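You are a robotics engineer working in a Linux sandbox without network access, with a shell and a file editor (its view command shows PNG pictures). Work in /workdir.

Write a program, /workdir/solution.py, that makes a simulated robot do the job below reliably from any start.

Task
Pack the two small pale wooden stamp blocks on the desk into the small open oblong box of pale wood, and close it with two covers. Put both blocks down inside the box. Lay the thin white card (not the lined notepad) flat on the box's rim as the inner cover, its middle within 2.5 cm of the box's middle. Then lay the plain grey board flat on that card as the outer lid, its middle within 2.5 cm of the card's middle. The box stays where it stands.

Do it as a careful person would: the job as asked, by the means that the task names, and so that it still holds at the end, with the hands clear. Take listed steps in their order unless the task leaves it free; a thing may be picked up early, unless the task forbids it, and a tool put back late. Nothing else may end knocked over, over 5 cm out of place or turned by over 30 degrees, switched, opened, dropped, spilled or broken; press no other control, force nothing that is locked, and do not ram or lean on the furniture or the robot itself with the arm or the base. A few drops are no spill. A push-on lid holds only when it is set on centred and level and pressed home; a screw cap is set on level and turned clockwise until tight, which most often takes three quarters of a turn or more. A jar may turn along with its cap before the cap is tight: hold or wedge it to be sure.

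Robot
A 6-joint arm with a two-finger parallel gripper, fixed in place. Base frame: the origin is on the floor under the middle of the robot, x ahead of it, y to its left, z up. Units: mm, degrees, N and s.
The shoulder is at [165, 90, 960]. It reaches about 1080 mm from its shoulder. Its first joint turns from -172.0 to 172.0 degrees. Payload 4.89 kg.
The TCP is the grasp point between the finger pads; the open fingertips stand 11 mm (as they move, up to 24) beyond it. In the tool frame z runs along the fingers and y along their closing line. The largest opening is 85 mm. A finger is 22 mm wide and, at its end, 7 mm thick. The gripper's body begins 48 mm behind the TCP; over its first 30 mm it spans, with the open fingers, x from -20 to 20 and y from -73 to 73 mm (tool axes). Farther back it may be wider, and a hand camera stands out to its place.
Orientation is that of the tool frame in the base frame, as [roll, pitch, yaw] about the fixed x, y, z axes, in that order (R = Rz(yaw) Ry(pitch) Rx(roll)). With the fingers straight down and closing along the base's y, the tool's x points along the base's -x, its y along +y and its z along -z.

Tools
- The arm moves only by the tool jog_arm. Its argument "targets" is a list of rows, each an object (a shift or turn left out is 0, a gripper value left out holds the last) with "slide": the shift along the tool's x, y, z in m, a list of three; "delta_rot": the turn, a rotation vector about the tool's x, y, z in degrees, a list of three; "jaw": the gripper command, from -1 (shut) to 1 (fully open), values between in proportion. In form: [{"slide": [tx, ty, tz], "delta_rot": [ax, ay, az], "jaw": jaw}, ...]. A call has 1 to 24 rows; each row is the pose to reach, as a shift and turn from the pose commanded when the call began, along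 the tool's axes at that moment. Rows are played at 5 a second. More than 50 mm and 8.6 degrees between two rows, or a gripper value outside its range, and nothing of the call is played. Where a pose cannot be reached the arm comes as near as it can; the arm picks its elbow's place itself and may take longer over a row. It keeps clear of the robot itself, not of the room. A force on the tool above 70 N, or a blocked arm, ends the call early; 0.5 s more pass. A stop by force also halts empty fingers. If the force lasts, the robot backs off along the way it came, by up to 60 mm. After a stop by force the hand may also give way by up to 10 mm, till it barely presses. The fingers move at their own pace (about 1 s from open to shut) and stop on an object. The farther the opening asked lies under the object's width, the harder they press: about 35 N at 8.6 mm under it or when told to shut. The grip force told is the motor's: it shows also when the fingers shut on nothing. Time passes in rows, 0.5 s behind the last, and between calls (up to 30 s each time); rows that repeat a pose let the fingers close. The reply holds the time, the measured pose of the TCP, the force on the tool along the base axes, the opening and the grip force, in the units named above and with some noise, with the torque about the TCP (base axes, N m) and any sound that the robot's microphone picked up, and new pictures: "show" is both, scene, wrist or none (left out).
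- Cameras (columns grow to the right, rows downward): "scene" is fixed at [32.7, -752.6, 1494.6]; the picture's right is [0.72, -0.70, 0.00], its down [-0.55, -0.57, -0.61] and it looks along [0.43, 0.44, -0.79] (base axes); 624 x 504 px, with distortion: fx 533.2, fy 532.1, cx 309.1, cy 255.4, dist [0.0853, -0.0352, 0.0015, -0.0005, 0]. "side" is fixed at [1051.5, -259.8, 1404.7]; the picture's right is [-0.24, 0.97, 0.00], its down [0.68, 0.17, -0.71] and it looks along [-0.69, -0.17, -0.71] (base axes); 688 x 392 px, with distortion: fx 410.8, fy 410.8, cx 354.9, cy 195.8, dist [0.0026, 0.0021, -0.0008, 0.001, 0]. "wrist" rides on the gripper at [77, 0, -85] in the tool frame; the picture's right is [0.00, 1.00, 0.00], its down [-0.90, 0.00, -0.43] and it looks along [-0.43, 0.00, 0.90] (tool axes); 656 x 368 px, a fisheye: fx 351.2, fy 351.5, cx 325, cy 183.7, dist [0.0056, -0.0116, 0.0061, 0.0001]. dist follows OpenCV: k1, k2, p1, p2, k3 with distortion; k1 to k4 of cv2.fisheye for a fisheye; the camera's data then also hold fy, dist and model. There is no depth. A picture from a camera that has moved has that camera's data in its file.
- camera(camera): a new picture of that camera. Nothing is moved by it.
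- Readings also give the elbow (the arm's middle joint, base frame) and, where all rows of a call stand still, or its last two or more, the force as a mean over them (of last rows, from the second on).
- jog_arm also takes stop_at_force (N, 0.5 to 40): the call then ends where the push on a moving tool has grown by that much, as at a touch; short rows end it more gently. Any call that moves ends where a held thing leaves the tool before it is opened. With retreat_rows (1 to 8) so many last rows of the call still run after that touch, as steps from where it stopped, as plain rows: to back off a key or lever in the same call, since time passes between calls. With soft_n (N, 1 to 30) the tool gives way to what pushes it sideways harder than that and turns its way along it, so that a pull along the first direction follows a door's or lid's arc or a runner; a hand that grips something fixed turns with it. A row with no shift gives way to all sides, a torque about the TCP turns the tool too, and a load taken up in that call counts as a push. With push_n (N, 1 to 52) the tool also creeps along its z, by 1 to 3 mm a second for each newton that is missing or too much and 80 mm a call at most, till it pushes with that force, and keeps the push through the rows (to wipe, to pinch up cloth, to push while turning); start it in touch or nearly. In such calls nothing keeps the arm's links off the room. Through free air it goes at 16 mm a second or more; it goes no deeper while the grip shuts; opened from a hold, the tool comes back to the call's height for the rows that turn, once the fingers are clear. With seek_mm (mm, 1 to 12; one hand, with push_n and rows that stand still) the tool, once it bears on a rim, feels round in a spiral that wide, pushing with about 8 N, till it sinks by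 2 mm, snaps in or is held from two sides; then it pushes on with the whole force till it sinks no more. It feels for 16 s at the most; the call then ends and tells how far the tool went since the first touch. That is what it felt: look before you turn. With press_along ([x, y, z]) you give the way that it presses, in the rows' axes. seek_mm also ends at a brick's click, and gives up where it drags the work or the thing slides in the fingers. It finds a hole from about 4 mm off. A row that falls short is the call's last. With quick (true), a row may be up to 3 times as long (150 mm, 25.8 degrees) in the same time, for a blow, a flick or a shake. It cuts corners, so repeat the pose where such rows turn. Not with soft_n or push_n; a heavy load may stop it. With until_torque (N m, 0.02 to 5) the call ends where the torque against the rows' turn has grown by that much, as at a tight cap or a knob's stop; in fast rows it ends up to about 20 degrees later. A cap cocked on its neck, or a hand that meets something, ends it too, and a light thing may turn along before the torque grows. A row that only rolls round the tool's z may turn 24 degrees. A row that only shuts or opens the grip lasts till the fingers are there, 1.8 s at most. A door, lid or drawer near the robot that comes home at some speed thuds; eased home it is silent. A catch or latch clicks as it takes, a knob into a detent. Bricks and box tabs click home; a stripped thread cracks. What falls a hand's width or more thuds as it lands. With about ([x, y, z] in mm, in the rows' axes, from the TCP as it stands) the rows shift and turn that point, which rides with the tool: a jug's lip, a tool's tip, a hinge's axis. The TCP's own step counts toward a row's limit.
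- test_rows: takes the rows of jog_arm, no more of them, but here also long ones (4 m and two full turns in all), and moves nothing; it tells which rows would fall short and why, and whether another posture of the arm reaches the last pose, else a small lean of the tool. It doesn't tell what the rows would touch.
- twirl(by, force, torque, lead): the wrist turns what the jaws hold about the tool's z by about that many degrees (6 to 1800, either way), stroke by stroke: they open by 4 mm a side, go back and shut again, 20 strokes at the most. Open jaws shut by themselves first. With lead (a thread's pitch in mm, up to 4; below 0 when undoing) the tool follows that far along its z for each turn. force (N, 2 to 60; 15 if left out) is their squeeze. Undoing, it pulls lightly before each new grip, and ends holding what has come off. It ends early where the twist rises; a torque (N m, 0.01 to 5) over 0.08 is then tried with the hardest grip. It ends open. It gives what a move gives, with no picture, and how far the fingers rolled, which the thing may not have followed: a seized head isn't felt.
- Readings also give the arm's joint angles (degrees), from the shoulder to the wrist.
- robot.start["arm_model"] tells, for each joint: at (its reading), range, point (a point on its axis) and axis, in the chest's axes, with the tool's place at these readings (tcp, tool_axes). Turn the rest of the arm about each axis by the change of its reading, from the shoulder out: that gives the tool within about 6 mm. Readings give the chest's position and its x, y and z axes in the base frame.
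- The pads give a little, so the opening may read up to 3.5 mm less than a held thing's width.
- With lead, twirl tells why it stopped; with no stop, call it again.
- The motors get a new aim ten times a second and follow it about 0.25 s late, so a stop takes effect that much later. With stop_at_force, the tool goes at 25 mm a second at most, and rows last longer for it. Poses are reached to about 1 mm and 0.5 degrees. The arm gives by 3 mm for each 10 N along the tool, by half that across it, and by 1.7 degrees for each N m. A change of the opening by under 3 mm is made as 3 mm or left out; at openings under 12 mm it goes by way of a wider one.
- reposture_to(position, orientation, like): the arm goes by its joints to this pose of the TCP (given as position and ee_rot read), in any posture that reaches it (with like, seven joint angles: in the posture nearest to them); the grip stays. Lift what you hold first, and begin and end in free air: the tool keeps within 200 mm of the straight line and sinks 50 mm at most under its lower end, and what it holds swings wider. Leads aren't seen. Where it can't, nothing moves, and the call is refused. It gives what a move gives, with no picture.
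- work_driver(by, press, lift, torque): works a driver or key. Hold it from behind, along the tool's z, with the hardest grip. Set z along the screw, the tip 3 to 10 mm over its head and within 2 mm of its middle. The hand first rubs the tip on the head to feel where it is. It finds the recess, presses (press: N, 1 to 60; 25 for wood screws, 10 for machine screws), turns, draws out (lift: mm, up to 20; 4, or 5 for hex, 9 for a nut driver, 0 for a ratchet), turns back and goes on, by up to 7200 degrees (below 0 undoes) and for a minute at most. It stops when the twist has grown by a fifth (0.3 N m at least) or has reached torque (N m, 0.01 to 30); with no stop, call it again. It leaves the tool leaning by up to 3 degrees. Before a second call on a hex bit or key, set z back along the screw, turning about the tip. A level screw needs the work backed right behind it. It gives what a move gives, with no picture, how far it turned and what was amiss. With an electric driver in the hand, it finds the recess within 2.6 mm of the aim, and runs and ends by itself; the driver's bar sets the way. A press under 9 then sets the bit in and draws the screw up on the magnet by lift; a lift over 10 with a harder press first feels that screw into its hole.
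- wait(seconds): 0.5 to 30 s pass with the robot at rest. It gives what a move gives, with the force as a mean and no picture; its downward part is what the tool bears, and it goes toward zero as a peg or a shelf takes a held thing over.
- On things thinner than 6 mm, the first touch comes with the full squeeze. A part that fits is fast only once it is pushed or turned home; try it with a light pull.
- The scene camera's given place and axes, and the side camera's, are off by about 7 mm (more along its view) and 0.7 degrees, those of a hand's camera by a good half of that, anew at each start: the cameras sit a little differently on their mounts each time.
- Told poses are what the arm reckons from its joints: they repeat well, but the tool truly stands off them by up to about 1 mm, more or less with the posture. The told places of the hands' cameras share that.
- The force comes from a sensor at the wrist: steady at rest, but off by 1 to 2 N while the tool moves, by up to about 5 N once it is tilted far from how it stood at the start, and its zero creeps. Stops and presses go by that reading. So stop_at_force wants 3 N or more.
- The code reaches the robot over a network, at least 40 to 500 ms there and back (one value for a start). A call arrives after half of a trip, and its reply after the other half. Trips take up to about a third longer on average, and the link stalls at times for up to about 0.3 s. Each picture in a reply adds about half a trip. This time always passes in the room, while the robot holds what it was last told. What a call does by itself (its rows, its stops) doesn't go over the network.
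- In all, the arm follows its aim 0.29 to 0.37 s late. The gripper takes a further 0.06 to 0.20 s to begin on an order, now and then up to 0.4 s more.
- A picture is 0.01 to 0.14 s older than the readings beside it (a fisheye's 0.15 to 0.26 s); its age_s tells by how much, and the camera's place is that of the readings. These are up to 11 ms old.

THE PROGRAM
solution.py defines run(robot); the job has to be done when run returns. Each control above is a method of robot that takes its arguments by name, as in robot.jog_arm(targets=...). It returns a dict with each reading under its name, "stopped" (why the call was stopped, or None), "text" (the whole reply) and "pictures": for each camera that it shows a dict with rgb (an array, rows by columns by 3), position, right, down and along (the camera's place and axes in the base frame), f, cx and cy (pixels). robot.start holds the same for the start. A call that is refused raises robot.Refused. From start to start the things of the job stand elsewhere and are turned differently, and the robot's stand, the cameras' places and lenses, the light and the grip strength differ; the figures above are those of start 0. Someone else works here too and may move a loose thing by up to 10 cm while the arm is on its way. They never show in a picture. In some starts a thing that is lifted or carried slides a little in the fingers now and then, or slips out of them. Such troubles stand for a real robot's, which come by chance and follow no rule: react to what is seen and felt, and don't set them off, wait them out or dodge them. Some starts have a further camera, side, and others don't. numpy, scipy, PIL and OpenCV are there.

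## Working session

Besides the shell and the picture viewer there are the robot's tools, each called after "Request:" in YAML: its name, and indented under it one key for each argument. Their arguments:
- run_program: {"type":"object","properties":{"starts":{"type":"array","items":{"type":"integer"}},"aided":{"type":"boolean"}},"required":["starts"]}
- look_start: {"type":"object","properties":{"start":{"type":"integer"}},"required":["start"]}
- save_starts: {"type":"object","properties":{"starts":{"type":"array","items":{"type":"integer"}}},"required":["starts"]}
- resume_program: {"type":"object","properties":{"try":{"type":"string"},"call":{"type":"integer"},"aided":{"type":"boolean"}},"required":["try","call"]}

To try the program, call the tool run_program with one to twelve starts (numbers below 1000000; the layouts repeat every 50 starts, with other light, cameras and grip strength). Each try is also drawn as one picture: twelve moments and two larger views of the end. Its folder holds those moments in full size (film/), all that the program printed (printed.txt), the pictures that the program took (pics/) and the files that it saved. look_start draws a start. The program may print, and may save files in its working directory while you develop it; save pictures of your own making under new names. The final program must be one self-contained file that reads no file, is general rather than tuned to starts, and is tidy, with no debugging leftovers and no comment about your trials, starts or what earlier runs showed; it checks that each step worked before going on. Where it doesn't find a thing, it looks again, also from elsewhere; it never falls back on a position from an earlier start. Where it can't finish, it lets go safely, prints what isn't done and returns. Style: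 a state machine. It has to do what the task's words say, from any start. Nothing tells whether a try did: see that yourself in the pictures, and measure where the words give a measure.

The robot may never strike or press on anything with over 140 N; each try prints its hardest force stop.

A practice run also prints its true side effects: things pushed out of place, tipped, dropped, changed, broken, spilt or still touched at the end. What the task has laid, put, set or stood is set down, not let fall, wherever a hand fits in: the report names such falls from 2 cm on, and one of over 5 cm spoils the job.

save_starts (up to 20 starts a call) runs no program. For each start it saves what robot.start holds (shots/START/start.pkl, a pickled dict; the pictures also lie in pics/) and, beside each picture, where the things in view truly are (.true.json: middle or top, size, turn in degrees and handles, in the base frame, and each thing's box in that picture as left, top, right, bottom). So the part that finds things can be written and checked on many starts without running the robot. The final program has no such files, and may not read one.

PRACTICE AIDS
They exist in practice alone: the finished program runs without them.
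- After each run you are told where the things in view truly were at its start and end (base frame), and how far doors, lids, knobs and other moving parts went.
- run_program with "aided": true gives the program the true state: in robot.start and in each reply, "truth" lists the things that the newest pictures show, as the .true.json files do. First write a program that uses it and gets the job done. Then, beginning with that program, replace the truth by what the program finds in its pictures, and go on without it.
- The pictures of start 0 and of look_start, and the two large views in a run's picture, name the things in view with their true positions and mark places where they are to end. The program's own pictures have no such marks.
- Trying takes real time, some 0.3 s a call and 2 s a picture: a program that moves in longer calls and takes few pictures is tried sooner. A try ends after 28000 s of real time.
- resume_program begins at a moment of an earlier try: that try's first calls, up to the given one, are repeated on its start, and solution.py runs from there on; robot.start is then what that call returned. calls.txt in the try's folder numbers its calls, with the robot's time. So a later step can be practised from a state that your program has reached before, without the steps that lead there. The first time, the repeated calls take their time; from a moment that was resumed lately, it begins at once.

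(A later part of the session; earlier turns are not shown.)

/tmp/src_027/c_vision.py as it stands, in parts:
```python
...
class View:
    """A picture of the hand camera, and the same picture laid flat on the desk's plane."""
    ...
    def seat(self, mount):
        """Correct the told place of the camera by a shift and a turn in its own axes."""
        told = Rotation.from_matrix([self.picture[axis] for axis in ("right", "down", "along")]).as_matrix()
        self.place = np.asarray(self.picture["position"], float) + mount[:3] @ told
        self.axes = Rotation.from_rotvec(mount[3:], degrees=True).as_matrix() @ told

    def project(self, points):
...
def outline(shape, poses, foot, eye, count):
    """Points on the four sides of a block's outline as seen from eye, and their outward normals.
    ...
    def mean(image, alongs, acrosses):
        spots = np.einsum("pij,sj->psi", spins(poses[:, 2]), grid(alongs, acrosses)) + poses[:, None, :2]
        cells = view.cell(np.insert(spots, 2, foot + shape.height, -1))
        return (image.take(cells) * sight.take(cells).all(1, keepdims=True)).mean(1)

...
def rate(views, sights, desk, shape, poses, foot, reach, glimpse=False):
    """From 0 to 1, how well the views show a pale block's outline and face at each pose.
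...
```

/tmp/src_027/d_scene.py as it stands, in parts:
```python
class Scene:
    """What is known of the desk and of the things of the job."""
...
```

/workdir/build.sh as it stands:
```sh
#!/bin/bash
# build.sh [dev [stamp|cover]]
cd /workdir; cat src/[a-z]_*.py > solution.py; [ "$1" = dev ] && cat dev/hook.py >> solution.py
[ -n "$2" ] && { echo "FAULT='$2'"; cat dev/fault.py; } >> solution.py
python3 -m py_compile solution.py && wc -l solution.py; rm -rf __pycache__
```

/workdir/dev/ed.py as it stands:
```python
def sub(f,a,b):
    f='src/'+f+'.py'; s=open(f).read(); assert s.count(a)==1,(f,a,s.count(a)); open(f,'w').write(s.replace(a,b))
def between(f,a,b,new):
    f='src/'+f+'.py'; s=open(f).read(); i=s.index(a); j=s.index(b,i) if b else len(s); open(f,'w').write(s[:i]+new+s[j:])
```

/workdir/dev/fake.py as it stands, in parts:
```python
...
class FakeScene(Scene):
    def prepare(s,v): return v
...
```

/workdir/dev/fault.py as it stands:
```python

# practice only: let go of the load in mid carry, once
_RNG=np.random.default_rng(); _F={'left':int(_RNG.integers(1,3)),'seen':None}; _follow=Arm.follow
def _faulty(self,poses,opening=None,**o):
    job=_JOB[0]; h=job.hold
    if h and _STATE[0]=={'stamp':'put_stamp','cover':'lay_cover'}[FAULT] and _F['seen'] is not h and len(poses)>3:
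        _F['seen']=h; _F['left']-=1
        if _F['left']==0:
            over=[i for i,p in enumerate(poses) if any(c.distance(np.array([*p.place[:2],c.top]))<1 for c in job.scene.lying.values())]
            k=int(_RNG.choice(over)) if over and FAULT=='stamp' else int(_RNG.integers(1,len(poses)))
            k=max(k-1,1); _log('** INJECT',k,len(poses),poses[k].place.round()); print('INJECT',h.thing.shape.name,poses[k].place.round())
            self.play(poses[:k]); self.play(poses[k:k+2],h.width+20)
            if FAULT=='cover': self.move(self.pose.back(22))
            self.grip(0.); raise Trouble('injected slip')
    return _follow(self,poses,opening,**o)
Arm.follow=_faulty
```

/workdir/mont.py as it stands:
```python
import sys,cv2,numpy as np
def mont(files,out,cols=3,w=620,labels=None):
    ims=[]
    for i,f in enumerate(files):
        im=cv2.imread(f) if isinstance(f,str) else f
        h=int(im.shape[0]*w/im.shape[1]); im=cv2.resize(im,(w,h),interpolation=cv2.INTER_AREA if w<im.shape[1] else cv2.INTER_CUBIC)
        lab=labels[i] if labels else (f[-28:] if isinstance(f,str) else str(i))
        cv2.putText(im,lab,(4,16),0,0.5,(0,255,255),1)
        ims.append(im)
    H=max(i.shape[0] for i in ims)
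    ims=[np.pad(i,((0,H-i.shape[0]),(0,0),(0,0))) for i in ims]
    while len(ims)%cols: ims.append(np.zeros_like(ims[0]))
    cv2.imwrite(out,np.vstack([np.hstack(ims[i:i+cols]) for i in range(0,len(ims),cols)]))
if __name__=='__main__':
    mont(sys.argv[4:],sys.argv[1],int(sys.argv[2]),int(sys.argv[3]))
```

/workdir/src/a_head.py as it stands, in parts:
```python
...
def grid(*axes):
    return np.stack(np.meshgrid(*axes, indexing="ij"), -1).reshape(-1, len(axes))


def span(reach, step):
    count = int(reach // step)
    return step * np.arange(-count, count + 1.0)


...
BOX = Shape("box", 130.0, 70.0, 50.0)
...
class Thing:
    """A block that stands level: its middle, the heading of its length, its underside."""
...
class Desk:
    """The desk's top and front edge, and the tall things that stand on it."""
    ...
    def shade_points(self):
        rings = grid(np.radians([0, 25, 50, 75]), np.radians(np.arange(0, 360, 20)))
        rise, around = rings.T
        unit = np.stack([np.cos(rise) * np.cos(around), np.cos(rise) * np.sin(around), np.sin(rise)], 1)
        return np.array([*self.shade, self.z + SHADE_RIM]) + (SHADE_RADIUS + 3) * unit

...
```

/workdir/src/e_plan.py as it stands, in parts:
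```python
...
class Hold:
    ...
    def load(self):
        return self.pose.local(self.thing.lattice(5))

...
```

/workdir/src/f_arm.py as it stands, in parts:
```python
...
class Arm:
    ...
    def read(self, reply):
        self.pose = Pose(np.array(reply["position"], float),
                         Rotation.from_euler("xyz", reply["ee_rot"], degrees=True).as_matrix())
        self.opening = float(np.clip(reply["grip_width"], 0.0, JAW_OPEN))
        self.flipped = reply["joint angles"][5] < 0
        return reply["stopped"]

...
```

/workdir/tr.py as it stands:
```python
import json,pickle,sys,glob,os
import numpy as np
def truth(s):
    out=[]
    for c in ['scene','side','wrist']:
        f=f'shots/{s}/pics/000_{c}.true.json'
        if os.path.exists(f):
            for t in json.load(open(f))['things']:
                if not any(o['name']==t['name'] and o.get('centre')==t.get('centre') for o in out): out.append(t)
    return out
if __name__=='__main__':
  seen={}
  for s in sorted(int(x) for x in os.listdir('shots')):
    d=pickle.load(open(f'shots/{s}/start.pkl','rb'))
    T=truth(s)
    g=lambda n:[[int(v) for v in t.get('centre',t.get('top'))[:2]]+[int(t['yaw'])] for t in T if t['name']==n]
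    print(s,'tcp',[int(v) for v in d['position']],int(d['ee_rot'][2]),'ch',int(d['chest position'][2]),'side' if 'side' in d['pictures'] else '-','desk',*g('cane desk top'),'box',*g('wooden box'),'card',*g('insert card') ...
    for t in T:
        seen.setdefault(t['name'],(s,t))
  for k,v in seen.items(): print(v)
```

Request:
run_program:
  starts: [94,221,222]
  aided: true

```text
start 94: the program ran to its end; ended at 601 s after 213 calls; force stops 0; side effects: none; picture: runs/030_start94/film.png
truly, at the start (base frame, mm): wooden stamp middle [558.0, -926.0, 746.0], turned 74.0 degrees; wooden box middle [594.0, -676.0, 760.0], turned 5.0 degrees; wooden stamp middle [345.0, -705.0, 746.0], turned 12.0 degrees; insert card middle [448.0, -530.0, 735.0], turned 0.0 degrees; cane desk top top [100.0, -795.0, 735.0], turned 0.0 degrees; cover board middle [243.0, -525.0, 737.0], turned 0.0 degrees
truly, at the end (base frame, mm): wooden stamp middle [558.0, -926.0, 746.0], turned 74.0 degrees; wooden box middle [594.0, -676.0, 760.0], turned 5.0 degrees; wooden stamp middle [345.0, -705.0, 746.0], turned 12.0 degrees; insert card middle [448.0, -530.0, 735.0], turned 0.0 degrees; cane desk top top [100.0, -795.0, 735.0], turned 0.0 degrees; cover board middle [243.0, -525.0, 737.0], turned 0.0 degrees; desk lamp shade middle [686.0, -694.0, 923.0], turned to -0.0 degrees (shut 0.0, open 50.0)
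truly, parts that move: desk lamp shade turns from 0 (shut) to 50 (open) degrees: -0 at the start, -0 to -0 on the way, -0 at the end; desk lamp button slides from 0 (shut) to 2 (open) mm: -0 at the start, -0 to -0 on the way, -0 at the end; keyboard delete key slides from 0 (shut) to 2 (open) mm: -0 at the start, -0 to -0 on the way, -0 at the end; keyboard dash key slides from 0 (shut) to 2 (open) mm: -0 at the start, -0 to -0 on the way, -0 at the end; keyboard zero key slides from 0 (shut) to 2 (open) mm: -0 at the start, -0 to -0 on the way, -0 at the end; keyboard enter key slides from 0 (shut) to 2 (open) mm: -0 at the start, -0 to -0 on the way, -0 at the end; keyboard p key slides from 0 (shut) to 2 (open) mm: -0 at the start, -0 to -0 on the way, -0 at the end; keyboard nine key slides from 0 (shut) to 2 (open) mm: -0 at the start, -0 to -0 on the way, -0 at the end
TAKE_STAMP: the desk is not in the picture
TAKE_STAMP: the desk is not in the picture
TAKE_STAMP: the desk is not in the picture
TAKE_STAMP: the desk is not in the picture
TAKE_STAMP: the desk is not in the picture
TAKE_STAMP: the desk is not in the picture
TAKE_STAMP: the desk is not in the picture
TAKE_STAMP: the desk is not in the picture
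TAKE_STAMP: the desk is not in the picture
TAKE_STAMP: the desk is not in the picture
Not done: first stamp in the box, second stamp in the box, card on the box, board on the card.
MD CB TS R S CB TS R S CB TS R S CB TS R S CB TS R S CB TS R S CB TS R S CB TS R S CB TS R S CB TS R S | t 601 calls 213 pics 87 real 823

start 221: the program ran to its end; ended at 370 s after 148 calls; force stops 0; side effects: none; picture: runs/030_start221/film.png
truly, at the start (base frame, mm): wooden stamp middle [298.0, -707.0, 746.0], turned -54.0 degrees; wooden box middle [521.0, -643.0, 760.0], turned 5.0 degrees; wooden stamp middle [336.0, -645.0, 746.0], turned -8.0 degrees; insert card middle [457.0, -520.0, 735.0], turned 0.0 degrees; cane desk top top [50.0, -795.0, 735.0], turned 0.0 degrees; cover board middle [52.0, -568.0, 737.0], turned 0.0 degrees
truly, at the end (base frame, mm): wooden stamp middle [560.0, -638.0, 751.0], turned -84.0 degrees; wooden box middle [521.0, -643.0, 760.0], turned 5.0 degrees; wooden stamp middle [503.0, -646.0, 751.0], turned 95.0 degrees; insert card middle [521.0, -638.0, 785.0], turned 5.0 degrees; cane desk top top [50.0, -795.0, 735.0], turned 0.0 degrees; cover board middle [521.0, -633.0, 788.0], turned 4.0 degrees; desk lamp shade middle [636.0, -694.0, 923.0], turned to -0.0 degrees (shut 0.0, open 50.0)
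truly, parts that move: desk lamp shade turns from 0 (shut) to 50 (open) degrees: -0 at the start, -0 to -0 on the way, -0 at the end; desk lamp button slides from 0 (shut) to 2 (open) mm: -0 at the start, -0 to -0 on the way, -0 at the end; keyboard delete key slides from 0 (shut) to 2 (open) mm: -0 at the start, -0 to -0 on the way, -0 at the end; keyboard zero key slides from 0 (shut) to 2 (open) mm: -0 at the start, -0 to -0 on the way, -0 at the end; keyboard dash key slides from 0 (shut) to 2 (open) mm: -0 at the start, -0 to -0 on the way, -0 at the end; keyboard enter key slides from 0 (shut) to 2 (open) mm: -0 at the start, -0 to -0 on the way, -0 at the end; keyboard p key slides from 0 (shut) to 2 (open) mm: -0 at the start, -0 to -0 on the way, -0 at the end; keyboard nine key slides from 0 (shut) to 2 (open) mm: -0 at the start, -0 to -0 on the way, -0 at the end
Done.
MD CB TS PS CB MR CB TS PS CB SC SC TC LC CC SC SC SC SC TC LC CC | t 370 calls 148 pics 31 real 417

start 222: the program ran to its end; ended at 410 s after 160 calls; force stops 0; side effects: none; picture: runs/030_start222/film.png
truly, at the start (base frame, mm): wooden stamp middle [557.0, -811.0, 746.0], turned -125.0 degrees; wooden box middle [561.0, -571.0, 760.0], turned 5.0 degrees; wooden stamp middle [413.0, -430.0, 746.0], turned 52.0 degrees; insert card middle [523.0, -428.0, 735.0], turned 0.0 degrees; cane desk top top [100.0, -695.0, 735.0], turned 0.0 degrees; cover board middle [162.0, -490.0, 737.0], turned 0.0 degrees
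truly, at the end (base frame, mm): wooden stamp middle [539.0, -573.0, 751.0], turned 95.0 degrees; wooden box middle [561.0, -571.0, 760.0], turned 5.0 degrees; wooden stamp middle [598.0, -568.0, 751.0], turned -85.0 degrees; insert card middle [561.0, -565.0, 785.0], turned 5.0 degrees; cane desk top top [100.0, -695.0, 735.0], turned 0.0 degrees; cover board middle [562.0, -560.0, 788.0], turned 5.0 degrees; desk lamp shade middle [686.0, -594.0, 923.0], turned to -0.0 degrees (shut 0.0, open 50.0)
truly, parts that move: desk lamp shade turns from 0 (shut) to 50 (open) degrees: -0 at the start, -0 to -0 on the way, -0 at the end; desk lamp button slides from 0 (shut) to 2 (open) mm: -0 at the start, -0 to -0 on the way, -0 at the end; keyboard delete key slides from 0 (shut) to 2 (open) mm: -0 at the start, -0 to -0 on the way, -0 at the end; keyboard zero key slides from 0 (shut) to 2 (open) mm: -0 at the start, -0 to -0 on the way, -0 at the end; keyboard nine key slides from 0 (shut) to 2 (open) mm: -0 at the start, -0 to -0 on the way, -0 at the end; keyboard dash key slides from 0 (shut) to 2 (open) mm: -0 at the start, -0 to -0 on the way, -0 at the end; keyboard eight key slides from 0 (shut) to 2 (open) mm: -0 at the start, -0 to -0 on the way, -0 at the end; keyboard p key slides from 0 (shut) to 2 (open) mm: -0 at the start, -0 to -0 on the way, -0 at the end
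Done.
MD CB TS TS PS CB MR CB TS PS TS PS CB SC SC TC LC CC SC SC SC TC LC CC | t 410 calls 160 pics 34 real 465
```

```bash
cd /workdir && grep -n "not in the picture" -B14 -A10 src/c_vision.py; W=200 dev/sum.sh 030_start94 1,22; cat dev/show.py; grep -n 'camera' runs/030_start94/log.txt | head -14
```

```text
78-            cv2.fillConvexPoly(self.sight, hull, 0)
79-        self.sight = cv2.erode(self.sight, np.ones((5, 5)))
80-        coarse = map_points(desk.z, 2)
81-        self.trim = cv2.resize(under_trim(desk, CARD, coarse).astype(np.uint8), MAP_SIZE) > 0
82-        pixels = cv2.resize(self.project(coarse).astype(np.float32), MAP_SIZE)
83-        self.seen = cv2.remap(self.sight, pixels, None, cv2.INTER_LINEAR) > 0.99
84-        colours = cv2.GaussianBlur(cv2.remap(self.whitened, pixels, None, cv2.INTER_LINEAR), (0, 0), 0.8)
85-        self.pale = paleness(colours)
86-        self.plain = cv2.morphologyEx(self.pale, cv2.MORPH_OPEN, disc(7))
87-        self.bright = np.log(colours[..., 1] + 10)
88-        self.blue = cv2.blur(colours[..., 2], (5, 5))
89-        self.rubber = cv2.dilate(cv2.remap(self.red, pixels, None, cv2.INTER_LINEAR), disc(5))
90-        woven = self.seen & (self.plain < 0.62) & (self.plain > 0.25)
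91-        if woven.sum() < 500:
92:            raise Trouble("the desk is not in the picture")
93-        self.cane = float(np.median(self.plain[woven]))
94-        _, self.cane_green, self.cane_blue = np.median(colours[woven], 0)
95-        self.not_cane = ramp(self.plain, self.cane + 0.06, self.cane + 0.16)
96-        self.tint = self.whitened[..., 2] - (self.cane + 0.03) * self.whitened[..., 0]
97-
98-    def cell(self, points):
99-        """Flat indices of the map cells in which points show."""
100-        drop = (self.place[2] - self.z) / np.maximum(self.place[2] - points[..., 2:], 1.0)
101-        spot = self.place[:2] + (points[..., :2] - self.place[:2]) * drop
102-        index = np.clip(np.rint((spot - MAP_ORIGIN) / MAP_STEP), 0, np.array(MAP_SIZE) - 1).astype(np.int32)
== map_desk call 0 t 0.0
  things box@(595,-676,735,y5) s0.97 e(1.2 -0.4 0.1) board@(242,-524,735,y-90) s0.87 e(-0.8 1.2 -0.1) card@(449,-530,735,y-0) s0.85 e(0.7 0.5 -0.1) stamp@(345,-703,735,y9) s0.95 e(0.2 1.5 -3.0) stamp@
  recal [ 2.2 -0.3 -2.3 -0.3 -0.2  0.3] z 734.8832192447006 box@(595,-675,735,y5) s0.97 e(0.8 0.5 -0.2) board@(243,-523,735,y-90) s0.87 e(-0.2 1.6 -0.2) card@(449,-529,735,y-0) s0.85 e(1.0 0.5 -0.2) s
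  packed
== take_stamp call 23 t 66.2
  recognise stamp stamp@(346,-705,735,y13) s0.99 e(0.7 0.2 0.5)
   plan_stamp Pinch(quarter=0, lean=43, shift=0.0, skew=0, play=16, tumble=False)
!! Trouble('the desk is not in the picture')
== survey call 29 t 81.2
  things box@(595,-677,735,y5) s0.96 e(1.2 -1.2 -0.2) board@(243,-523,735,y90) s0.87 e(-0.2 1.7 -0.2) card@(449,-530,735,y-0) s0.86 e(1.1 0.0 -0.2) stamp@(345,-703,735,y6) s0.95 e(-0.3 1.5 -6.0) stamp
  packed
== take_stamp call 42 t 117.2
  recognise stamp stamp@(346,-705,735,y12) s0.99 e(0.5 0.4 -0.0)
   plan_stamp Pinch(quarter=0, lean=43, shift=0.0, skew=0, play=16, tumble=False)
!! Trouble('the desk is not in the picture')
== survey call 48 t 132.4
  things box@(596,-676,735,y5) s0.95 e(2.1 -0.2 -0.4) board@(243,-524,735,y-90) s0.86 e(0.4 1.4 -0.2) card@(449,-530,735,y-0) s0.85 e(1.4 0.1 -0.1) stamp@(345,-705,735,y6) s0.95 e(0.2 0.0 -6.0) stamp@
  packed
== take_stamp call 61 t 166.9
  recognise stamp stamp@(345,-705,735,y12) s0.99 e(0.4 0.0 0.2)
   plan_stamp Pinch(quarter=0, lean=43, shift=0.0, skew=0, play=16, tumble=False)
!! Trouble('the desk is not in the picture')
# show.py run call... -> v/a.png
import pickle,cv2,numpy as np,sys
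sys.path.insert(0,'.'); from mont import mont
ims=[];lab=[]
for a in sys.argv[1:]:
    if 'start' in a: run=a; V=pickle.load(open(f'runs/{run}/views.pkl','rb')); continue
    for v in V:
        if v['call']==int(a): ims.append(np.ascontiguousarray(np.asarray(v['picture']['rgb'])[...,::-1])); lab.append(run[4:]+' #'+a+' '+v['state'])
mont(ims,'v/a.png',2,520,lab)
10:   #4 camera
12:   #6 camera
14:   #8 camera
16:   #10 camera
25:   #17 camera
27:   #19 camera
29:   #21 camera
33:   #23 camera
38:   #25 camera
43:   #28 camera
50:   #32 camera
52:   #34 camera
54:   #36 camera
56:   #38 camera
```

```bash
cd /workdir && export OMP_NUM_THREADS=1 && python3 dev/show.py 030_start94 25 28 && sed -n 1,78p src/c_vision.py && sed -n 98,260p src/c_vision.py
```

```text
# ---------------------------------------------------------------- seeing

MAP_ORIGIN, MAP_STEP, MAP_SIZE = np.array([-200.0, -1100.0]), 1.25, (1000, 700)
SIDE_NORMALS = np.array([[1.0, 0.0], [0.0, 1.0], [-1.0, 0.0], [0.0, -1.0]])
POOR_MATCH, FAIR_MATCH, GOOD_MATCH, SURE_MATCH = 0.5, 0.7, 0.75, 0.9


def paleness(rgb):
    """Near 1 for white and grey, near 0.5 for the desk's cane, in any light."""
    return 1 - (rgb[..., 0] - rgb[..., 2]) / (rgb[..., 0] + 10)


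def redness(rgb):
    """From 0 to 1, how much each pixel looks like a stamp's rubber."""
    red, green, blue = cv2.split(cv2.GaussianBlur(rgb, (0, 0), 0.7))
    hue = (red - 2 * green + np.minimum(blue, green)) / (red + 25)
    return ramp(hue - np.median(hue), 0.14, 0.26).astype(np.float32)


def disc(diameter):
    size = int(diameter / MAP_STEP) // 2 * 2 + 1
    return cv2.getStructuringElement(cv2.MORPH_ELLIPSE, (size, size))


def map_points(z, stride):
    """The middles of the map's cells, taken stride by stride together."""
    columns, rows = np.meshgrid(*(np.arange(0, count, stride) + (stride - 1) / 2 for count in MAP_SIZE))
    return np.dstack([np.dstack([columns, rows]) * MAP_STEP + MAP_ORIGIN, np.full(rows.shape, z)])


class View:
    """A picture of the hand camera, and the same picture laid flat on the desk's plane."""

    def __init__(self, picture, hand_parts):
        self.picture = picture
        self.rgb = np.asarray(picture["rgb"], np.float32)
        self.red = redness(self.rgb)
        self.whitened = self.rgb + self.red[..., None] * (190 - self.rgb)   # rubber counts as pale wood
        self.hand_parts = hand_parts
        self.focal = np.array([picture["f"], picture.get("fy", picture["f"])])
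        self.centre = np.array([picture["cx"], picture["cy"]])
        self.lens = np.asarray(picture.get("dist", np.zeros(5)), float)
        self.fisheye = picture.get("model") == "fisheye"
        self.seat(np.zeros(6))

    def seat(self, mount):
        """Correct the told place of the camera by a shift and a turn in its own axes."""
        told = Rotation.from_matrix([self.picture[axis] for axis in ("right", "down", "along")]).as_matrix()
        self.place = np.asarray(self.picture["position"], float) + mount[:3] @ told
        self.axes = Rotation.from_rotvec(mount[3:], degrees=True).as_matrix() @ told

    def project(self, points):
        local = (points - self.place) @ self.axes.T
        aside = np.hypot(local[..., 0], local[..., 1]) + 1e-9
        angle, k = np.minimum(np.arctan2(aside, local[..., 2]), 1.3), self.lens
        if self.fisheye:
            radius = angle * np.polyval([k[3], k[2], k[1], k[0], 1], angle ** 2)
        else:
            flat = np.tan(np.minimum(angle, 0.95))
            radius = flat * np.polyval([k[4], k[1], k[0], 1], flat ** 2)
        return local[..., :2] * (radius / aside)[..., None] * self.focal + self.centre

    def sample(self, image, points):
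        pixels = self.project(points).astype(np.float32)
        flat = pixels.reshape(-1, pixels.shape[-2], 2)
        values = cv2.remap(image, flat, None, cv2.INTER_LINEAR)
        return values.reshape(points.shape[:-1] + image.shape[2:])

    def lay_flat(self, desk):
        """Make the maps: what is in sight, how pale and how bright it is."""
        self.z = desk.z
        self.sight = np.zeros(self.rgb.shape[:2], np.float32)
        self.sight[3:-3, 3:-3] = 1
        for part in self.hand_parts + ([desk.shade_points()] if desk.shade is not None else []):
            hull = cv2.convexHull(self.project(part).round().astype(np.int32))
            cv2.fillConvexPoly(self.sight, hull, 0)
    def cell(self, points):
        """Flat indices of the map cells in which points show."""
        drop = (self.place[2] - self.z) / np.maximum(self.place[2] - points[..., 2:], 1.0)
        spot = self.place[:2] + (points[..., :2] - self.place[:2]) * drop
        index = np.clip(np.rint((spot - MAP_ORIGIN) / MAP_STEP), 0, np.array(MAP_SIZE) - 1).astype(np.int32)
        return index[..., 1] * MAP_SIZE[0] + index[..., 0]

    def hull(self, points):
        """The map cells that the convex hull of points covers."""
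        rows, columns = np.divmod(self.cell(points), MAP_SIZE[0])
        corners = cv2.convexHull(np.stack([columns, rows], 1).astype(np.int32))
        return cv2.fillConvexPoly(np.zeros(self.seen.shape, np.uint8), corners, 1) > 0

    def free(self, screens):
        """The map cells in sight that no screen hides; of a pit, only the mouth shows."""
        free = self.seen
        for screen in screens:
            if isinstance(screen, Pit):
                free = free & self.hull(screen.mouth())
            else:
                free = free & ~self.hull(screen.lattice(grow=3.0))
        return free


def outline(shape, poses, foot, eye, count):
    """Points on the four sides of a block's outline as seen from eye, and their outward normals.

    The arrays run over (pose, side, point, xyz).  A side that faces the eye shows its
    lower edge against the ground, any other side its upper edge.
    """
    half = np.array([shape.length, shape.width]) / 2
    along = SIDE_NORMALS[:, ::-1] * (half - min(0.2 * shape.width, 10.0))
    local = (SIDE_NORMALS * half)[:, None] + along[:, None] * np.linspace(-1, 1, count)[:, None]
    spin = spins(-poses[:, 2])
    normals = (SIDE_NORMALS @ spin)[:, :, None]
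    points = local[None] @ spin[:, None] + poses[:, None, None, :2]
    facing = ((eye[:2] - points) * normals).sum(-1, keepdims=True) > 0
    rubber = 2.5 if shape is STAMP else 0.0
    points = np.concatenate([points, np.where(facing, foot + rubber, foot + shape.height)], -1)
    return points, np.concatenate([normals, np.zeros_like(normals[..., :1])], -1)


def under_trim(desk, shape, points):
    """The card is so thin that it cannot be told from the strip along the desk's front."""
    if shape is not CARD or desk.edge_y is None:
        return np.zeros(points.shape[:-1], bool)
    return (np.abs(desk.depth(points) - TRIM_WIDTH / 2) < TRIM_WIDTH / 2 + 3) & (points[..., 2] < desk.z + 10)


def markings(view, sight, shape, poses, foot):
    """From 0 to 1, how well the lettering or the rubber shows on a stamp's top at each pose."""
    def mean(image, alongs, acrosses):
        spots = np.einsum("pij,sj->psi", spins(poses[:, 2]), grid(alongs, acrosses)) + poses[:, None, :2]
        cells = view.cell(np.insert(spots, 2, foot + shape.height, -1))
        return (image.take(cells) * sight.take(cells).all(1, keepdims=True)).mean(1)

    if shape is STAMP:
        line = span(15, 3)
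        margin = np.minimum(mean(view.bright, line, [-12]), mean(view.bright, line, [12]))
        middle = mean(view.bright, line, span(3, 3))
        return np.maximum(ramp(margin - middle, 0.02, 0.10) * (middle > 0), mean(view.rubber, line, span(12, 12)))
    line, ends = span(shape.length / 2 - 4, 3), (-shape.length / 2 - 3, shape.length / 2 + 3)
    strips = [mean(view.rubber, line, [side]) - np.maximum(*(mean(view.rubber, [end], [side]) for end in ends))
              for side in (-10.5, 10.5)]
    return ramp(np.maximum(*strips), 0.1, 0.7)


def rate(views, sights, desk, shape, poses, foot, reach, glimpse=False):
    """From 0 to 1, how well the views show a pale block's outline and face at each pose.

    Three of its sides have to be in sight, for a glimpse two.  A stamp on a cover
    shows little outline, so there its markings count as well.
    """
    evidence, count, face, face_count = np.zeros((4, len(poses), 4))
    middle = np.column_stack([poses[:, :2], np.full(len(poses), foot + shape.height)])[:, None, None]
    for view, sight in zip(views, sights):
        points, normals = outline(shape, poses, foot, view.place, 7)
        up_the_wall = (middle - points) * 0.3 * UP
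        inner, outer = view.cell(points - normals * reach + up_the_wall), view.cell(points + normals * reach)
        usable = sight.take(inner) & sight.take(outer) & ~under_trim(desk, shape, points)
        inside = view.pale.take(inner)
        on_cane = ramp(inside - view.plain.take(outer), 0.04, 0.16)
        on_pale = ramp(np.hypot(inside - view.pale.take(outer),
                                0.6 * (view.bright.take(inner) - view.bright.take(outer))), 0.025, 0.10)
        ground = view.not_cane.take(outer)
        step = (on_cane * (1 - ground) + 0.8 * on_pale * ground) * ramp(inside - view.cane, 0.05, 0.14)
        evidence += (step * ramp(view.blue.take(inner) / view.cane_blue, 0.6, 0.9) * usable).sum(-1)
        count += usable.sum(-1)
        spots = middle + (points - middle) * [0.7, 0.7, 0.0]
        cells = view.cell(spots)
        usable = sight.take(cells) & ~under_trim(desk, shape, spots)
        if shape is BOX:
            hollow = np.median(view.bright.take(inner), (1, 2)) - view.bright.take(cells).min((1, 2))
            fits = ramp(hollow, 0.0, 0.15)[:, None, None]
        else:
            lit = (0.7, 1.0) if shape is BOARD else (0.9, 1.25)
            fits = view.not_cane.take(cells) * ramp(view.blue.take(cells) / view.cane_blue, *lit)
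        face += (fits * usable).sum(-1)
        face_count += usable.sum(-1)
    shown = count >= 2
    sides = evidence / np.maximum(count, 1)
    mean = (sides * shown).sum(1) / np.maximum(shown.sum(1), 1)
    worth = np.array([0, 0, 1, 1, 1] if glimpse else [0, 0, 0, 0.92, 1])[shown.sum(1)]
    score = (0.75 * mean + 0.25 * np.where(shown, sides, 1).min(1)) * worth
    if shape.rubber and foot > desk.z + 0.5:
        marked = [markings(view, sight, shape, poses, foot) for view, sight in zip(views, sights)]
        score += 0.3 * np.sort(marked, 0)[-2:].mean(0)
    return score * ramp(face.sum(1) / np.maximum(face_count.sum(1), 1), 0.5, 0.9)


def search(views, desk, shape, spots, foot, screens=(), yaw=0.0, twist=90.0):
    """The best match of a shape at the given spots, turned from yaw by twist at most; None if it is poor."""
    sights = [view.free(screens) for view in views]
    tops = np.column_stack([spots, np.full(len(spots), foot + shape.height)])
    filled, count = np.zeros((2, len(spots)))
    size = (int((1.2 if shape is BOX else 0.6) * shape.width / MAP_STEP),) * 2
    for view, sight in zip(views, sights):
        fill = np.maximum(view.not_cane, view.trim & (shape is CARD)) * (view.blue > 0.7 * view.cane_blue)
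        cells = view.cell(tops)
        filled += cv2.blur(fill, size).take(cells) * sight.take(cells)
        count += sight.take(cells)
    spots = spots[filled > (0.25 if shape is BOX else 0.7) * np.maximum(count, 1)]
    if not len(spots):
        return None

    def best(poses, reach, keep):
        scores = np.concatenate([rate(views, sights, desk, shape, part, foot, reach)
                                 for part in np.array_split(poses, len(poses) // 2000 + 1)])
        order = np.argsort(-scores)[:keep]
        return poses[order], scores[order]

    step = np.degrees(2.5 / shape.length)
    yaws = yaw + span(twist, 5 * step)
    rough, _ = best(np.column_stack([np.repeat(spots, len(yaws), 0), np.tile(yaws, len(spots))]), 5.5, 25)
    nudges = grid(span(3, 1.5), span(3, 1.5), step * np.arange(-2, 3))
    poses, scores = best((rough[:, None] + nudges).reshape(-1, 3), 3.0, 1)
    return Thing(shape, *poses[0], foot, float(scores[0])) if scores[0] > POOR_MATCH else None


def best_of(matches):
    return max(filter(None, matches), key=lambda thing: thing.score, default=None)


def around(thing, reach):
    return thing.xy + grid(span(reach, 5.0), span(reach, 5.0))


def rubber_shown(views, stamp):
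    """From 0 to 1, how red the pictures are where the rubber of a tipped stamp would show."""
    shape, normal, reds = stamp.shape, np.array(stamp.shape.rubber, float), []
    unit = grid(*[np.linspace(-0.7, 0.7, 5)] * 3) * (1 - normal) + normal
    for view in views:
        facing = stamp.local(view.place) @ normal > 0.3 * (view.place[2] - stamp.top)
        spots = unit if facing else unit * [1, 1, 0] + [0, 0, 0.9]
        local = (spots + UP) * [shape.length, shape.width, shape.height] / 2 + span(3, 1)[:, None, None] * normal
        points = local @ turn(UP, stamp.yaw).T + stamp.point()
        if view.sample(view.sight, points).mean() > 0.9:
            reds.append(view.sample(view.red, points).mean(1).max())
    return max(reds, default=0.0)


def search_stamp(views, desk, spots, foot, screens):
    """The best match of a stamp, upright or tipped; the rubber tells which way it lies."""
```

View /workdir/v/a.png

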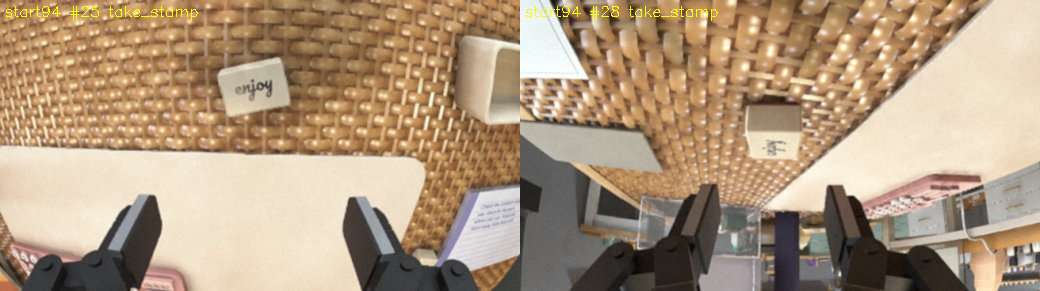

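```bash
cd /workdir && export OMP_NUM_THREADS=1 && cat dev/common.py && cat > /tmp/u8.py <<'E'
exec(open('/workdir/dev/common.py').read())
import pickle,glob
V=pickle.load(open('runs/030_start94/views.pkl','rb'))
v=[v for v in V if v['call']==28][0]
view=View(v['picture'],v['parts']); d=Desk(**v['desk']); view.seat(v['mount'])
P=d.shade_points(); L=(P-view.place)@view.axes.T
ang=np.degrees(np.arctan2(np.hypot(L[:,0],L[:,1]),L[:,2])); print('angles off axis',ang.min().round(),ang.max().round())
m=np.zeros(view.rgb.shape[:2],np.uint8); cv2.fillConvexPoly(m,cv2.convexHull(view.project(P).round().astype(np.int32)),1); print('masked share',m.mean())
# over all saved views: how often does dropping the points behind the camera change the mask?
n=k=0
for f in sorted(glob.glob('runs/02[0-9]*/views.pkl')+glob.glob('runs/030*/views.pkl')):
    for v in pickle.load(open(f,'rb')):
        d=Desk(**v['desk'])
        if d.shade is None: continue
        view=View(v['picture'],v['parts']); view.seat(v['mount']); P=d.shade_points(); L=(P-view.place)@view.axes.T
        def mask(Q):
            m=np.zeros(view.rgb.shape[:2],np.uint8)
            if len(Q): cv2.fillConvexPoly(m,cv2.convexHull(view.project(Q).round().astype(np.int32)),1)
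            return m
        a,b=mask(P).mean(),mask(P[L[:,2]>0]).mean(); n+=1
        if abs(a-b)>.01 and 'start94' not in f: k+=1; print(f.split('/')[1],v['call'],v['state'],'%.2f %.2f'%(a,b))
print(k,'of',n)
E
python3 /tmp/u8.py | tail -40
```

```text
import sys,time,pickle,glob,os; sys.path.insert(0,'.')
from tr import truth
from mont import mont
exec(''.join(open(f).read() for f in sorted(glob.glob('src/[a-z]_*.py'))))
def parts(p,R,w,pad=6):
    out=[]
    for side in (-1,1):
        for sp in finger_spheres(w,side):
            pts=(sp[:,None,:3]+(sp[:,None,3:]+pad)*np.vstack([np.eye(3),-np.eye(3)])).reshape(-1,3)
            out.append(pts@R.T+p)
    return out
NAMES={'card':'insert card','board':'cover board','box':'wooden box','stamp':'wooden stamp'}
def err(t,T):
    if t is None: return 'None'
    c=min((u for u in T if u['name']==NAMES[t.shape.name]),key=lambda u:np.hypot(u['centre'][0]-t.x,u['centre'][1]-t.y))
    return '%s %.2f(%.1f %.1f %.1f)'%(t.shape.name,t.score,t.x-c['centre'][0],t.y-c['centre'][1],wrap(t.yaw-c['yaw']-(90 if t.shape is BOARD else 0),180))
def survey_views(s):
    L=pickle.load(open(f'runs/006_start{s}/log.pkl','rb'))
    return [View(l[3]['pictures']['wrist'],parts(l[1],l[2],85)) for l in L]
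angles off axis 134.0 178.0
masked share 1.0
0 of 1796
```

```bash
cd /workdir && export OMP_NUM_THREADS=1 && python3 - <<'E'
exec(open('dev/ed.py').read())
sub('c_vision','''            hull = cv2.convexHull(self.project(part).round().astype(np.int32))
            cv2.fillConvexPoly(self.sight, hull, 0)
''','''            ahead = part[(part - self.place) @ self.axes[2] > 0]
            if len(ahead):
                cv2.fillConvexPoly(self.sight, cv2.convexHull(self.project(ahead).round().astype(np.int32)), 0)
''')
E
./build.sh dev; python3 dev/lint.py
```

```text
1911 solution.py
once: ['numpy', 'pickle', 'traceback', 'map_desk', 'survey', 'check_box', 'take_stamp', 'put_stamp', 'take_cover', 'lay_cover', 'retake_cover', 'recover', '__getattr__']
unused _note {'s'}
long [1829, 1833, 1847, 1848, 1851, 1852, 1853, 1854, 1862, 1864, 1881, 1882, 1888, 1904, 1910] trailing []
blank lines before 1825 def _log(*a):
blank lines before 1827 def _err(t):
blank lines before 1834 class _Spy:
blank lines before 1869 def _wrap(cls,name,after):
blank lines before 1879 def _saveview(arm,view,*a):
blank lines before 1885 def _state(name):
blank lines before 1897 def _spyfn(name,show):
blank lines before 1906 def run(robot):
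[]
```

Request:
run_program:
  starts: [94,144]
  aided: true

```text
start 94: the program ran to its end; ended at 385 s after 148 calls; force stops 0; side effects: none; picture: runs/031_start94/film.png
truly, at the start (base frame, mm): wooden stamp middle [558.0, -926.0, 746.0], turned 74.0 degrees; wooden box middle [594.0, -676.0, 760.0], turned 5.0 degrees; wooden stamp middle [345.0, -705.0, 746.0], turned 12.0 degrees; insert card middle [448.0, -530.0, 735.0], turned 0.0 degrees; cane desk top top [100.0, -795.0, 735.0], turned 0.0 degrees; cover board middle [243.0, -525.0, 737.0], turned 0.0 degrees
truly, at the end (base frame, mm): wooden stamp middle [581.0, -677.0, 751.0], turned 96.0 degrees; wooden box middle [603.0, -675.0, 760.0], turned 5.0 degrees; wooden stamp middle [636.0, -673.0, 751.0], turned 95.0 degrees; insert card middle [602.0, -671.0, 785.0], turned 5.0 degrees; cane desk top top [100.0, -795.0, 735.0], turned 0.0 degrees; cover board middle [603.0, -667.0, 788.0], turned 5.0 degrees; desk lamp shade middle [686.0, -694.0, 923.0], turned to -0.0 degrees (shut 0.0, open 50.0)
truly, parts that move: desk lamp shade turns from 0 (shut) to 50 (open) degrees: -0 at the start, -0 to -0 on the way, -0 at the end; desk lamp button slides from 0 (shut) to 2 (open) mm: -0 at the start, -0 to -0 on the way, -0 at the end; keyboard delete key slides from 0 (shut) to 2 (open) mm: -0 at the start, -0 to -0 on the way, -0 at the end; keyboard dash key slides from 0 (shut) to 2 (open) mm: -0 at the start, -0 to -0 on the way, -0 at the end; keyboard zero key slides from 0 (shut) to 2 (open) mm: -0 at the start, -0 to -0 on the way, -0 at the end; keyboard enter key slides from 0 (shut) to 2 (open) mm: -0 at the start, -0 to -0 on the way, -0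 at the end; keyboard p key slides from 0 (shut) to 2 (open) mm: -0 at the start, -0 to -0 on the way, -0 at the end; keyboard nine key slides from 0 (shut) to 2 (open) mm: -0 at the start, -0 to -0 on the way, -0 at the end
Done.
MD CB TS PS CB MR CB MR CB TS PS TS PS CB SC SC TC LC CC SC SC TC LC CC | t 385 calls 148 pics 30 real 473

start 144: the program ran to its end; ended at 523 s after 193 calls; force stops 0; side effects: none; picture: runs/031_start144/film.png
truly, at the start (base frame, mm): wooden stamp middle [558.0, -926.0, 746.0], turned 74.0 degrees; wooden box middle [594.0, -676.0, 760.0], turned 5.0 degrees; wooden stamp middle [345.0, -705.0, 746.0], turned 12.0 degrees; insert card middle [448.0, -530.0, 735.0], turned 0.0 degrees; cane desk top top [100.0, -795.0, 735.0], turned 0.0 degrees; cover board middle [243.0, -525.0, 737.0], turned 0.0 degrees; sliding window middle [612.0, 435.0, 1179.0], slid to 0.0 (shut 0.0, open 500.0)
truly, at the end (base frame, mm): wooden stamp middle [574.0, -678.0, 751.0], turned 95.0 degrees; wooden box middle [595.0, -676.0, 760.0], turned 5.0 degrees; wooden stamp middle [628.0, -675.0, 751.0], turned 88.0 degrees; insert card middle [594.0, -672.0, 785.0], turned 5.0 degrees; cane desk top top [100.0, -795.0, 735.0], turned 0.0 degrees; cover board middle [594.0, -667.0, 788.0], turned 6.0 degrees; desk lamp shade middle [686.0, -694.0, 923.0], turned to -0.0 degrees (shut 0.0, open 50.0)
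truly, parts that move: sliding window slides from 0 (shut) to 500 (open) mm: 0 at the start, 0 to 0 on the way, 0 at the end; desk lamp shade turns from 0 (shut) to 50 (open) degrees: -0 at the start, -0 to -0 on the way, -0 at the end; desk lamp button slides from 0 (shut) to 2 (open) mm: -0 at the start, -0 to -0 on the way, -0 at the end; keyboard delete key slides from 0 (shut) to 2 (open) mm: -0 at the start, -0 to -0 on the way, -0 at the end; keyboard dash key slides from 0 (shut) to 2 (open) mm: -0 at the start, -0 to -0 on the way, -0 at the end; keyboard zero key slides from 0 (shut) to 2 (open) mm: -0 at the start, -0 to -0 on the way, -0 at the end; keyboard enter key slides from 0 (shut) to 2 (open) mm: -0 at the start, -0 to -0 on the way, -0 at the end; keyboard p key slides from 0 (shut) to 2 (open) mm: -0 at the start, -0 to -0 on the way, -0 at the end
PUT_STAMP: the box does not show in its place
Done.
MD CB TS PS R S CB TS PS CB MR CB MR CB MR CB MR CB TS PS TS PS CB SC SC TC LC CC SC SC TC LC CC | t 523 calls 193 pics 41 real 643
```

```bash
cd /workdir && for r in 031_start94 031_start144; do echo "#### $r"; awk '/== make_room/{p=1} /== take_stamp/{p=0} p' runs/$r/log.txt | grep -v 'recognise\|      |\|camera' | sed 's/ q\[.*\]//' | cut -c1-170; done; grep -n -B8 -A3 'confirm box False' runs/031_start144/log.txt | cut -c1-170
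```

```text
#### 031_start94
== make_room call 40 t 109.7
   #41 jog n2  t113 p[574.3, -675.5, 919.1] F[0.0, -0.2, -0.6] w0.0 
   #42 jog n18  t118 p[561.9, -660.7, 841.4] F[-0.2, -1.8, -1.3] w0.0 
   #43 jog n24 {'stop_at_force': 4.0} t123 p[560.7, -678.0, 786.6] F[0.4, -1.5, -1.3] w0.0 
   #44 jog n4 {'stop_at_force': 4.0} t124 p[560.5, -678.3, 778.1] F[0.4, -1.8, -0.8] w0.0 
   #45 jog n17 {'stop_at_force': 4.0} t129 p[598.8, -675.0, 780.1] F[-1.2, -1.9, 2.1] w0.0 
      truth wooden stamp ([628.0, -674.0, 751.0], 97.0, 0)
      truth wooden box ([602.0, -675.0, 760.0], 5.0, 0)
   #46 jog n18  t133 p[562.5, -660.8, 840.5] F[-0.6, -1.5, -2.5] w0.0 
      truth wooden box ([603.0, -675.0, 760.0], 5.0, 0)
== check_box call 46 t 133.0
   #47 jog n18  t137 p[573.4, -674.7, 918.9] F[-0.2, -0.2, 0.0] w29.9 
   #48 jog n2  t140 p[573.4, -674.7, 918.9] F[-0.3, -0.1, -0.3] w85.3 
  packed stamp@(629,-674,740,y95) s1.00 e(0.7 0.0 -2.0)
== make_room call 49 t 139.8
   #50 jog n2  t144 p[573.4, -674.7, 918.9] F[-0.2, 0.0, -0.3] w0.0 
   #51 jog n19  t148 p[593.1, -651.8, 836.6] F[-0.5, -1.6, -2.2] w0.0 
   #52 jog n24 {'stop_at_force': 4.0} t154 p[586.3, -673.2, 783.5] F[-0.5, -1.1, 0.3] w0.0 
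   #53 jog n4 {'stop_at_force': 4.0} t155 p[585.9, -675.0, 775.2] F[-0.2, -1.4, 0.1] w0.0 
   #54 jog n8 {'stop_at_force': 4.0} t158 p[601.6, -674.1, 775.0] F[-1.7, -1.3, 1.1] w0.0 
      truth wooden stamp ([636.0, -673.0, 751.0], 95.0, 0)
   #55 jog n17  t162 p[592.9, -651.0, 836.3] F[-0.6, -2.4, -2.0] w0.0 
== check_box call 55 t 161.7
   #56 jog n13  t165 p[569.5, -641.0, 912.7] F[-0.5, -0.9, -0.6] w85.3 
  packed stamp@(635,-671,740,y95) s1.00 e(-1.2 1.7 0.0)
#### 031_start144
== make_room call 70 t 190.3
   #71 jog n2  t194 p[573.1, -675.3, 919.0] F[0.1, 0.6, 0.1] w0.0 
   #72 jog n18  t198 p[562.5, -656.5, 835.4] F[0.7, 1.8, 2.1] w0.0 
   #73 jog n24 {'stop_at_force': 4.0} t204 p[557.6, -677.2, 781.4] F[-0.1, 0.6, 1.2] w0.0 
   #74 jog n4 {'stop_at_force': 4.0} t206 p[557.1, -677.3, 774.1] F[0.3, -0.2, 0.9] w0.0 
   #75 jog n17 {'stop_at_force': 4.0} t210 p[594.6, -674.6, 775.2] F[-0.1, -1.9, 0.4] w0.0 
      truth wooden stamp ([628.0, -675.0, 751.0], 88.0, 0)
      truth wooden box ([595.0, -676.0, 760.0], 5.0, 0)
   #76 jog n18  t214 p[562.8, -657.1, 835.3] F[1.8, 2.0, 1.1] w0.0 
== check_box call 76 t 214.0
   #77 jog n18  t218 p[572.2, -674.4, 918.7] F[-0.2, 0.6, -0.1] w84.8 
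  packed stamp@(627,-674,739,y85) s1.00 e(-0.6 1.0 -3.0)
== make_room call 78 t 218.4
   #79 jog n2  t222 p[572.2, -674.3, 919.2] F[-0.3, 0.7, -0.1] w0.0 
   #80 jog n19  t227 p[588.0, -653.4, 835.3] F[1.5, 1.3, 2.4] w0.0 
   #81 jog n24 {'stop_at_force': 4.0} t233 p[581.0, -674.8, 782.5] F[0.6, -0.4, 0.9] w0.0 
   #82 jog n4 {'stop_at_force': 4.0} t234 p[581.0, -675.4, 774.9] F[0.2, -0.3, 1.4] w0.0 
   #83 jog n6 {'stop_at_force': 4.0} t236 p[592.5, -674.2, 775.1] F[-1.0, -2.8, 0.9] w0.0 
   #84 jog n17  t240 p[588.4, -653.7, 835.9] F[0.9, 1.1, 1.7] w0.0 
== check_box call 84 t 240.2
   #85 jog n19  t245 p[572.7, -675.5, 918.2] F[0.5, 0.3, -0.3] w85.2 
  packed stamp@(627,-674,739,y90) s1.00 e(-0.7 0.9 1.9)
== make_room call 86 t 244.9
   #87 jog n2  t249 p[572.8, -675.4, 918.3] F[0.7, 0.4, -0.5] w0.0 
   #88 jog n19  t254 p[589.2, -651.0, 835.5] F[1.2, 1.4, 2.1] w0.0 
   #89 jog n24 {'stop_at_force': 4.0} t259 p[583.5, -673.6, 783.2] F[0.1, -1.0, 1.1] w0.0 
   #90 jog n4 {'stop_at_force': 4.0} t261 p[582.8, -674.8, 774.2] F[0.4, 0.1, 0.5] w0.0 
   #91 jog n5 {'stop_at_force': 4.0} t262 p[592.0, -675.0, 774.5] F[-0.2, -3.0, 0.9] w0.0 
   #92 jog n17  t267 p[589.8, -651.2, 835.6] F[1.0, 0.5, 2.0] w0.0 
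== check_box call 92 t 266.6
   #93 jog n19  t271 p[573.8, -675.1, 919.2] F[0.0, 0.2, -0.6] w85.2 
  packed stamp@(627,-674,739,y85) s1.00 e(-0.8 1.5 -3.1)
== make_room call 94 t 271.3
   #95 jog n2  t275 p[573.8, -675.1, 919.2] F[0.1, 0.4, -0.6] w0.0 
   #96 jog n19  t280 p[589.4, -659.1, 834.6] F[1.3, 2.3, 2.0] w0.0 
   #97 jog n24 {'stop_at_force': 4.0} t286 p[581.1, -674.5, 780.2] F[0.3, -0.4, 0.7] w0.0 
   #98 jog n3 {'stop_at_force': 4.0} t287 p[580.6, -675.2, 775.2] F[0.1, -0.7, 0.4] w0.0 
   #99 jog n6 {'stop_at_force': 4.0} t289 p[592.8, -673.9, 775.2] F[-0.8, -3.1, 0.4] w0.0 
   #100 jog n17  t293 p[589.5, -659.2, 834.8] F[1.1, 1.1, 2.1] w0.0 
== check_box call 100 t 292.9
   #101 jog n19  t298 p[573.5, -674.1, 918.8] F[-0.3, 0.3, -1.2] w84.8 
  packed stamp@(626,-674,739,y90) s1.00 e(-2.1 0.8 1.9)
45-   #29 jog n2  t83 p[386.3, -694.5, 804.2] F[1.3, 5.1, -0.2] w50.4 q[-63, 58, 58, 104, 131, 109] 
46-   #30 jog n14 {'stop_at_force': 4.0} t86 p[353.5, -702.3, 767.4] F[1.4, 5.2, -0.1] w50.4 q[-65, 59, 62, 111, 131, 106] 
47-   #31 jog n2  t88 p[353.1, -702.5, 767.3] F[1.9, 5.7, 0.3] w34.0 q[-65, 59, 62, 110, 131, 106] 
48-      truth wooden stamp ([345.0, -704.0, 747.0], 12.0, 1)
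49-   #32 jog n9  t91 p[396.9, -692.4, 814.5] F[1.9, 5.2, -0.8] w34.0 q[-62, 58, 56, 100, 131, 111] 
50-== put_stamp call 32 t 90.6
51-   #33 jog n17  t95 p[594.9, -654.6, 845.0] F[1.4, 0.9, 2.5] w34.0 q[-50, 65, 77, 209, 126, 8] 
52-   #34 camera
53:  confirm box False
54-!! Trouble('the box does not show in its place')
55-== recover call 34 t 94.8
56-   #35 jog n2  t96 p[594.9, -654.6, 845.1] F[1.5, 0.6, 2.8] w34.0 q[-50, 65, 77, 209, 126, 8] 
```

```bash
cd /workdir && export OMP_NUM_THREADS=1 && c=$(grep -B1 'confirm box' runs/026_start129/log.txt | head -1); python3 - <<'E'
exec(open('/workdir/dev/common.py').read())
import pickle,glob
rows=[];ims=[];lab=[]
for f in sorted(glob.glob('runs/02[4-9]*/views.pkl')+glob.glob('runs/03*/views.pkl')):
    for v in pickle.load(open(f,'rb')):
        if v['state']!='put_stamp': continue
        S=Scene(); S.desk=Desk(**v['desk']); S.mount=v['mount']
        b=[t for t in v['things'] if t[0]=='box'][0]; box=Thing(BOX,*b[1:])
        view=S.prepare([View(v['picture'],v['parts'])])[0]
        poses=[box.x,box.y,box.yaw]+grid(span(4,2),span(4,2),span(2,1))
        r=rate([view],[view.seen],S.desk,BOX,poses,box.foot,3.5,True).max()
        lean=np.degrees(np.arccos(-v['axes'][2,2]))
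        rows.append((round(r,2),f.split('/')[1],v['call'],round(lean)))
        if r<.8:
            im=np.ascontiguousarray(np.asarray(v['picture']['rgb'])[...,::-1]); im[view.sight<.5]//=2
            P,_=outline(BOX,np.array([[box.x,box.y,box.yaw]]),box.foot,view.place,7)
            for p in view.project(P.reshape(-1,3)): cv2.circle(im,tuple(int(x) for x in p),3,(0,0,255),-1)
            ims.append(im); lab.append('%s %d %.2f'%(f.split('/')[1],v['call'],r))
print(len(rows)); print(*sorted(rows)[:14],sep='\n'); print('steep',[r for r in rows if r[3]>28])
mont(ims[:4],'v/a.png',2,520,lab[:4])
E
```

```text
37
(np.float64(0.42), '031_start144', 34, 72)
(np.float64(0.78), '031_start144', 64, 68)
(np.float64(0.8), '031_start94', 34, 66)
(np.float64(0.82), '031_start94', 82, 59)
(np.float64(0.83), '031_start144', 127, 59)
(np.float64(0.9), '024_start101', 35, 18)
(np.float64(0.9), '024_start101', 68, 18)
(np.float64(0.9), '025_start113', 34, 0)
(np.float64(0.91), '025_start113', 59, 25)
(np.float64(0.93), '024_start100', 35, 18)
(np.float64(0.93), '024_start100', 61, 18)
(np.float64(0.97), '024_start121', 34, 23)
(np.float64(0.98), '024_start121', 70, 23)
(np.float64(0.98), '025_start171', 88, 14)
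steep [(np.float64(0.99), '030_start221', 34, 30), (np.float64(1.0), '030_start222', 42, 39), (np.float64(0.42), '031_start144', 34, 72), (np.float64(0.78), '031_start144', 64, 68), (np.float64(0.83), '031_start144', 127, 59), (np.float64(0.8), '031_start94', 34, 66), (np.float64(0.82), '031_start94', 82, 59)]grep: runs/026_start129/log.txt: No such file or directory
```

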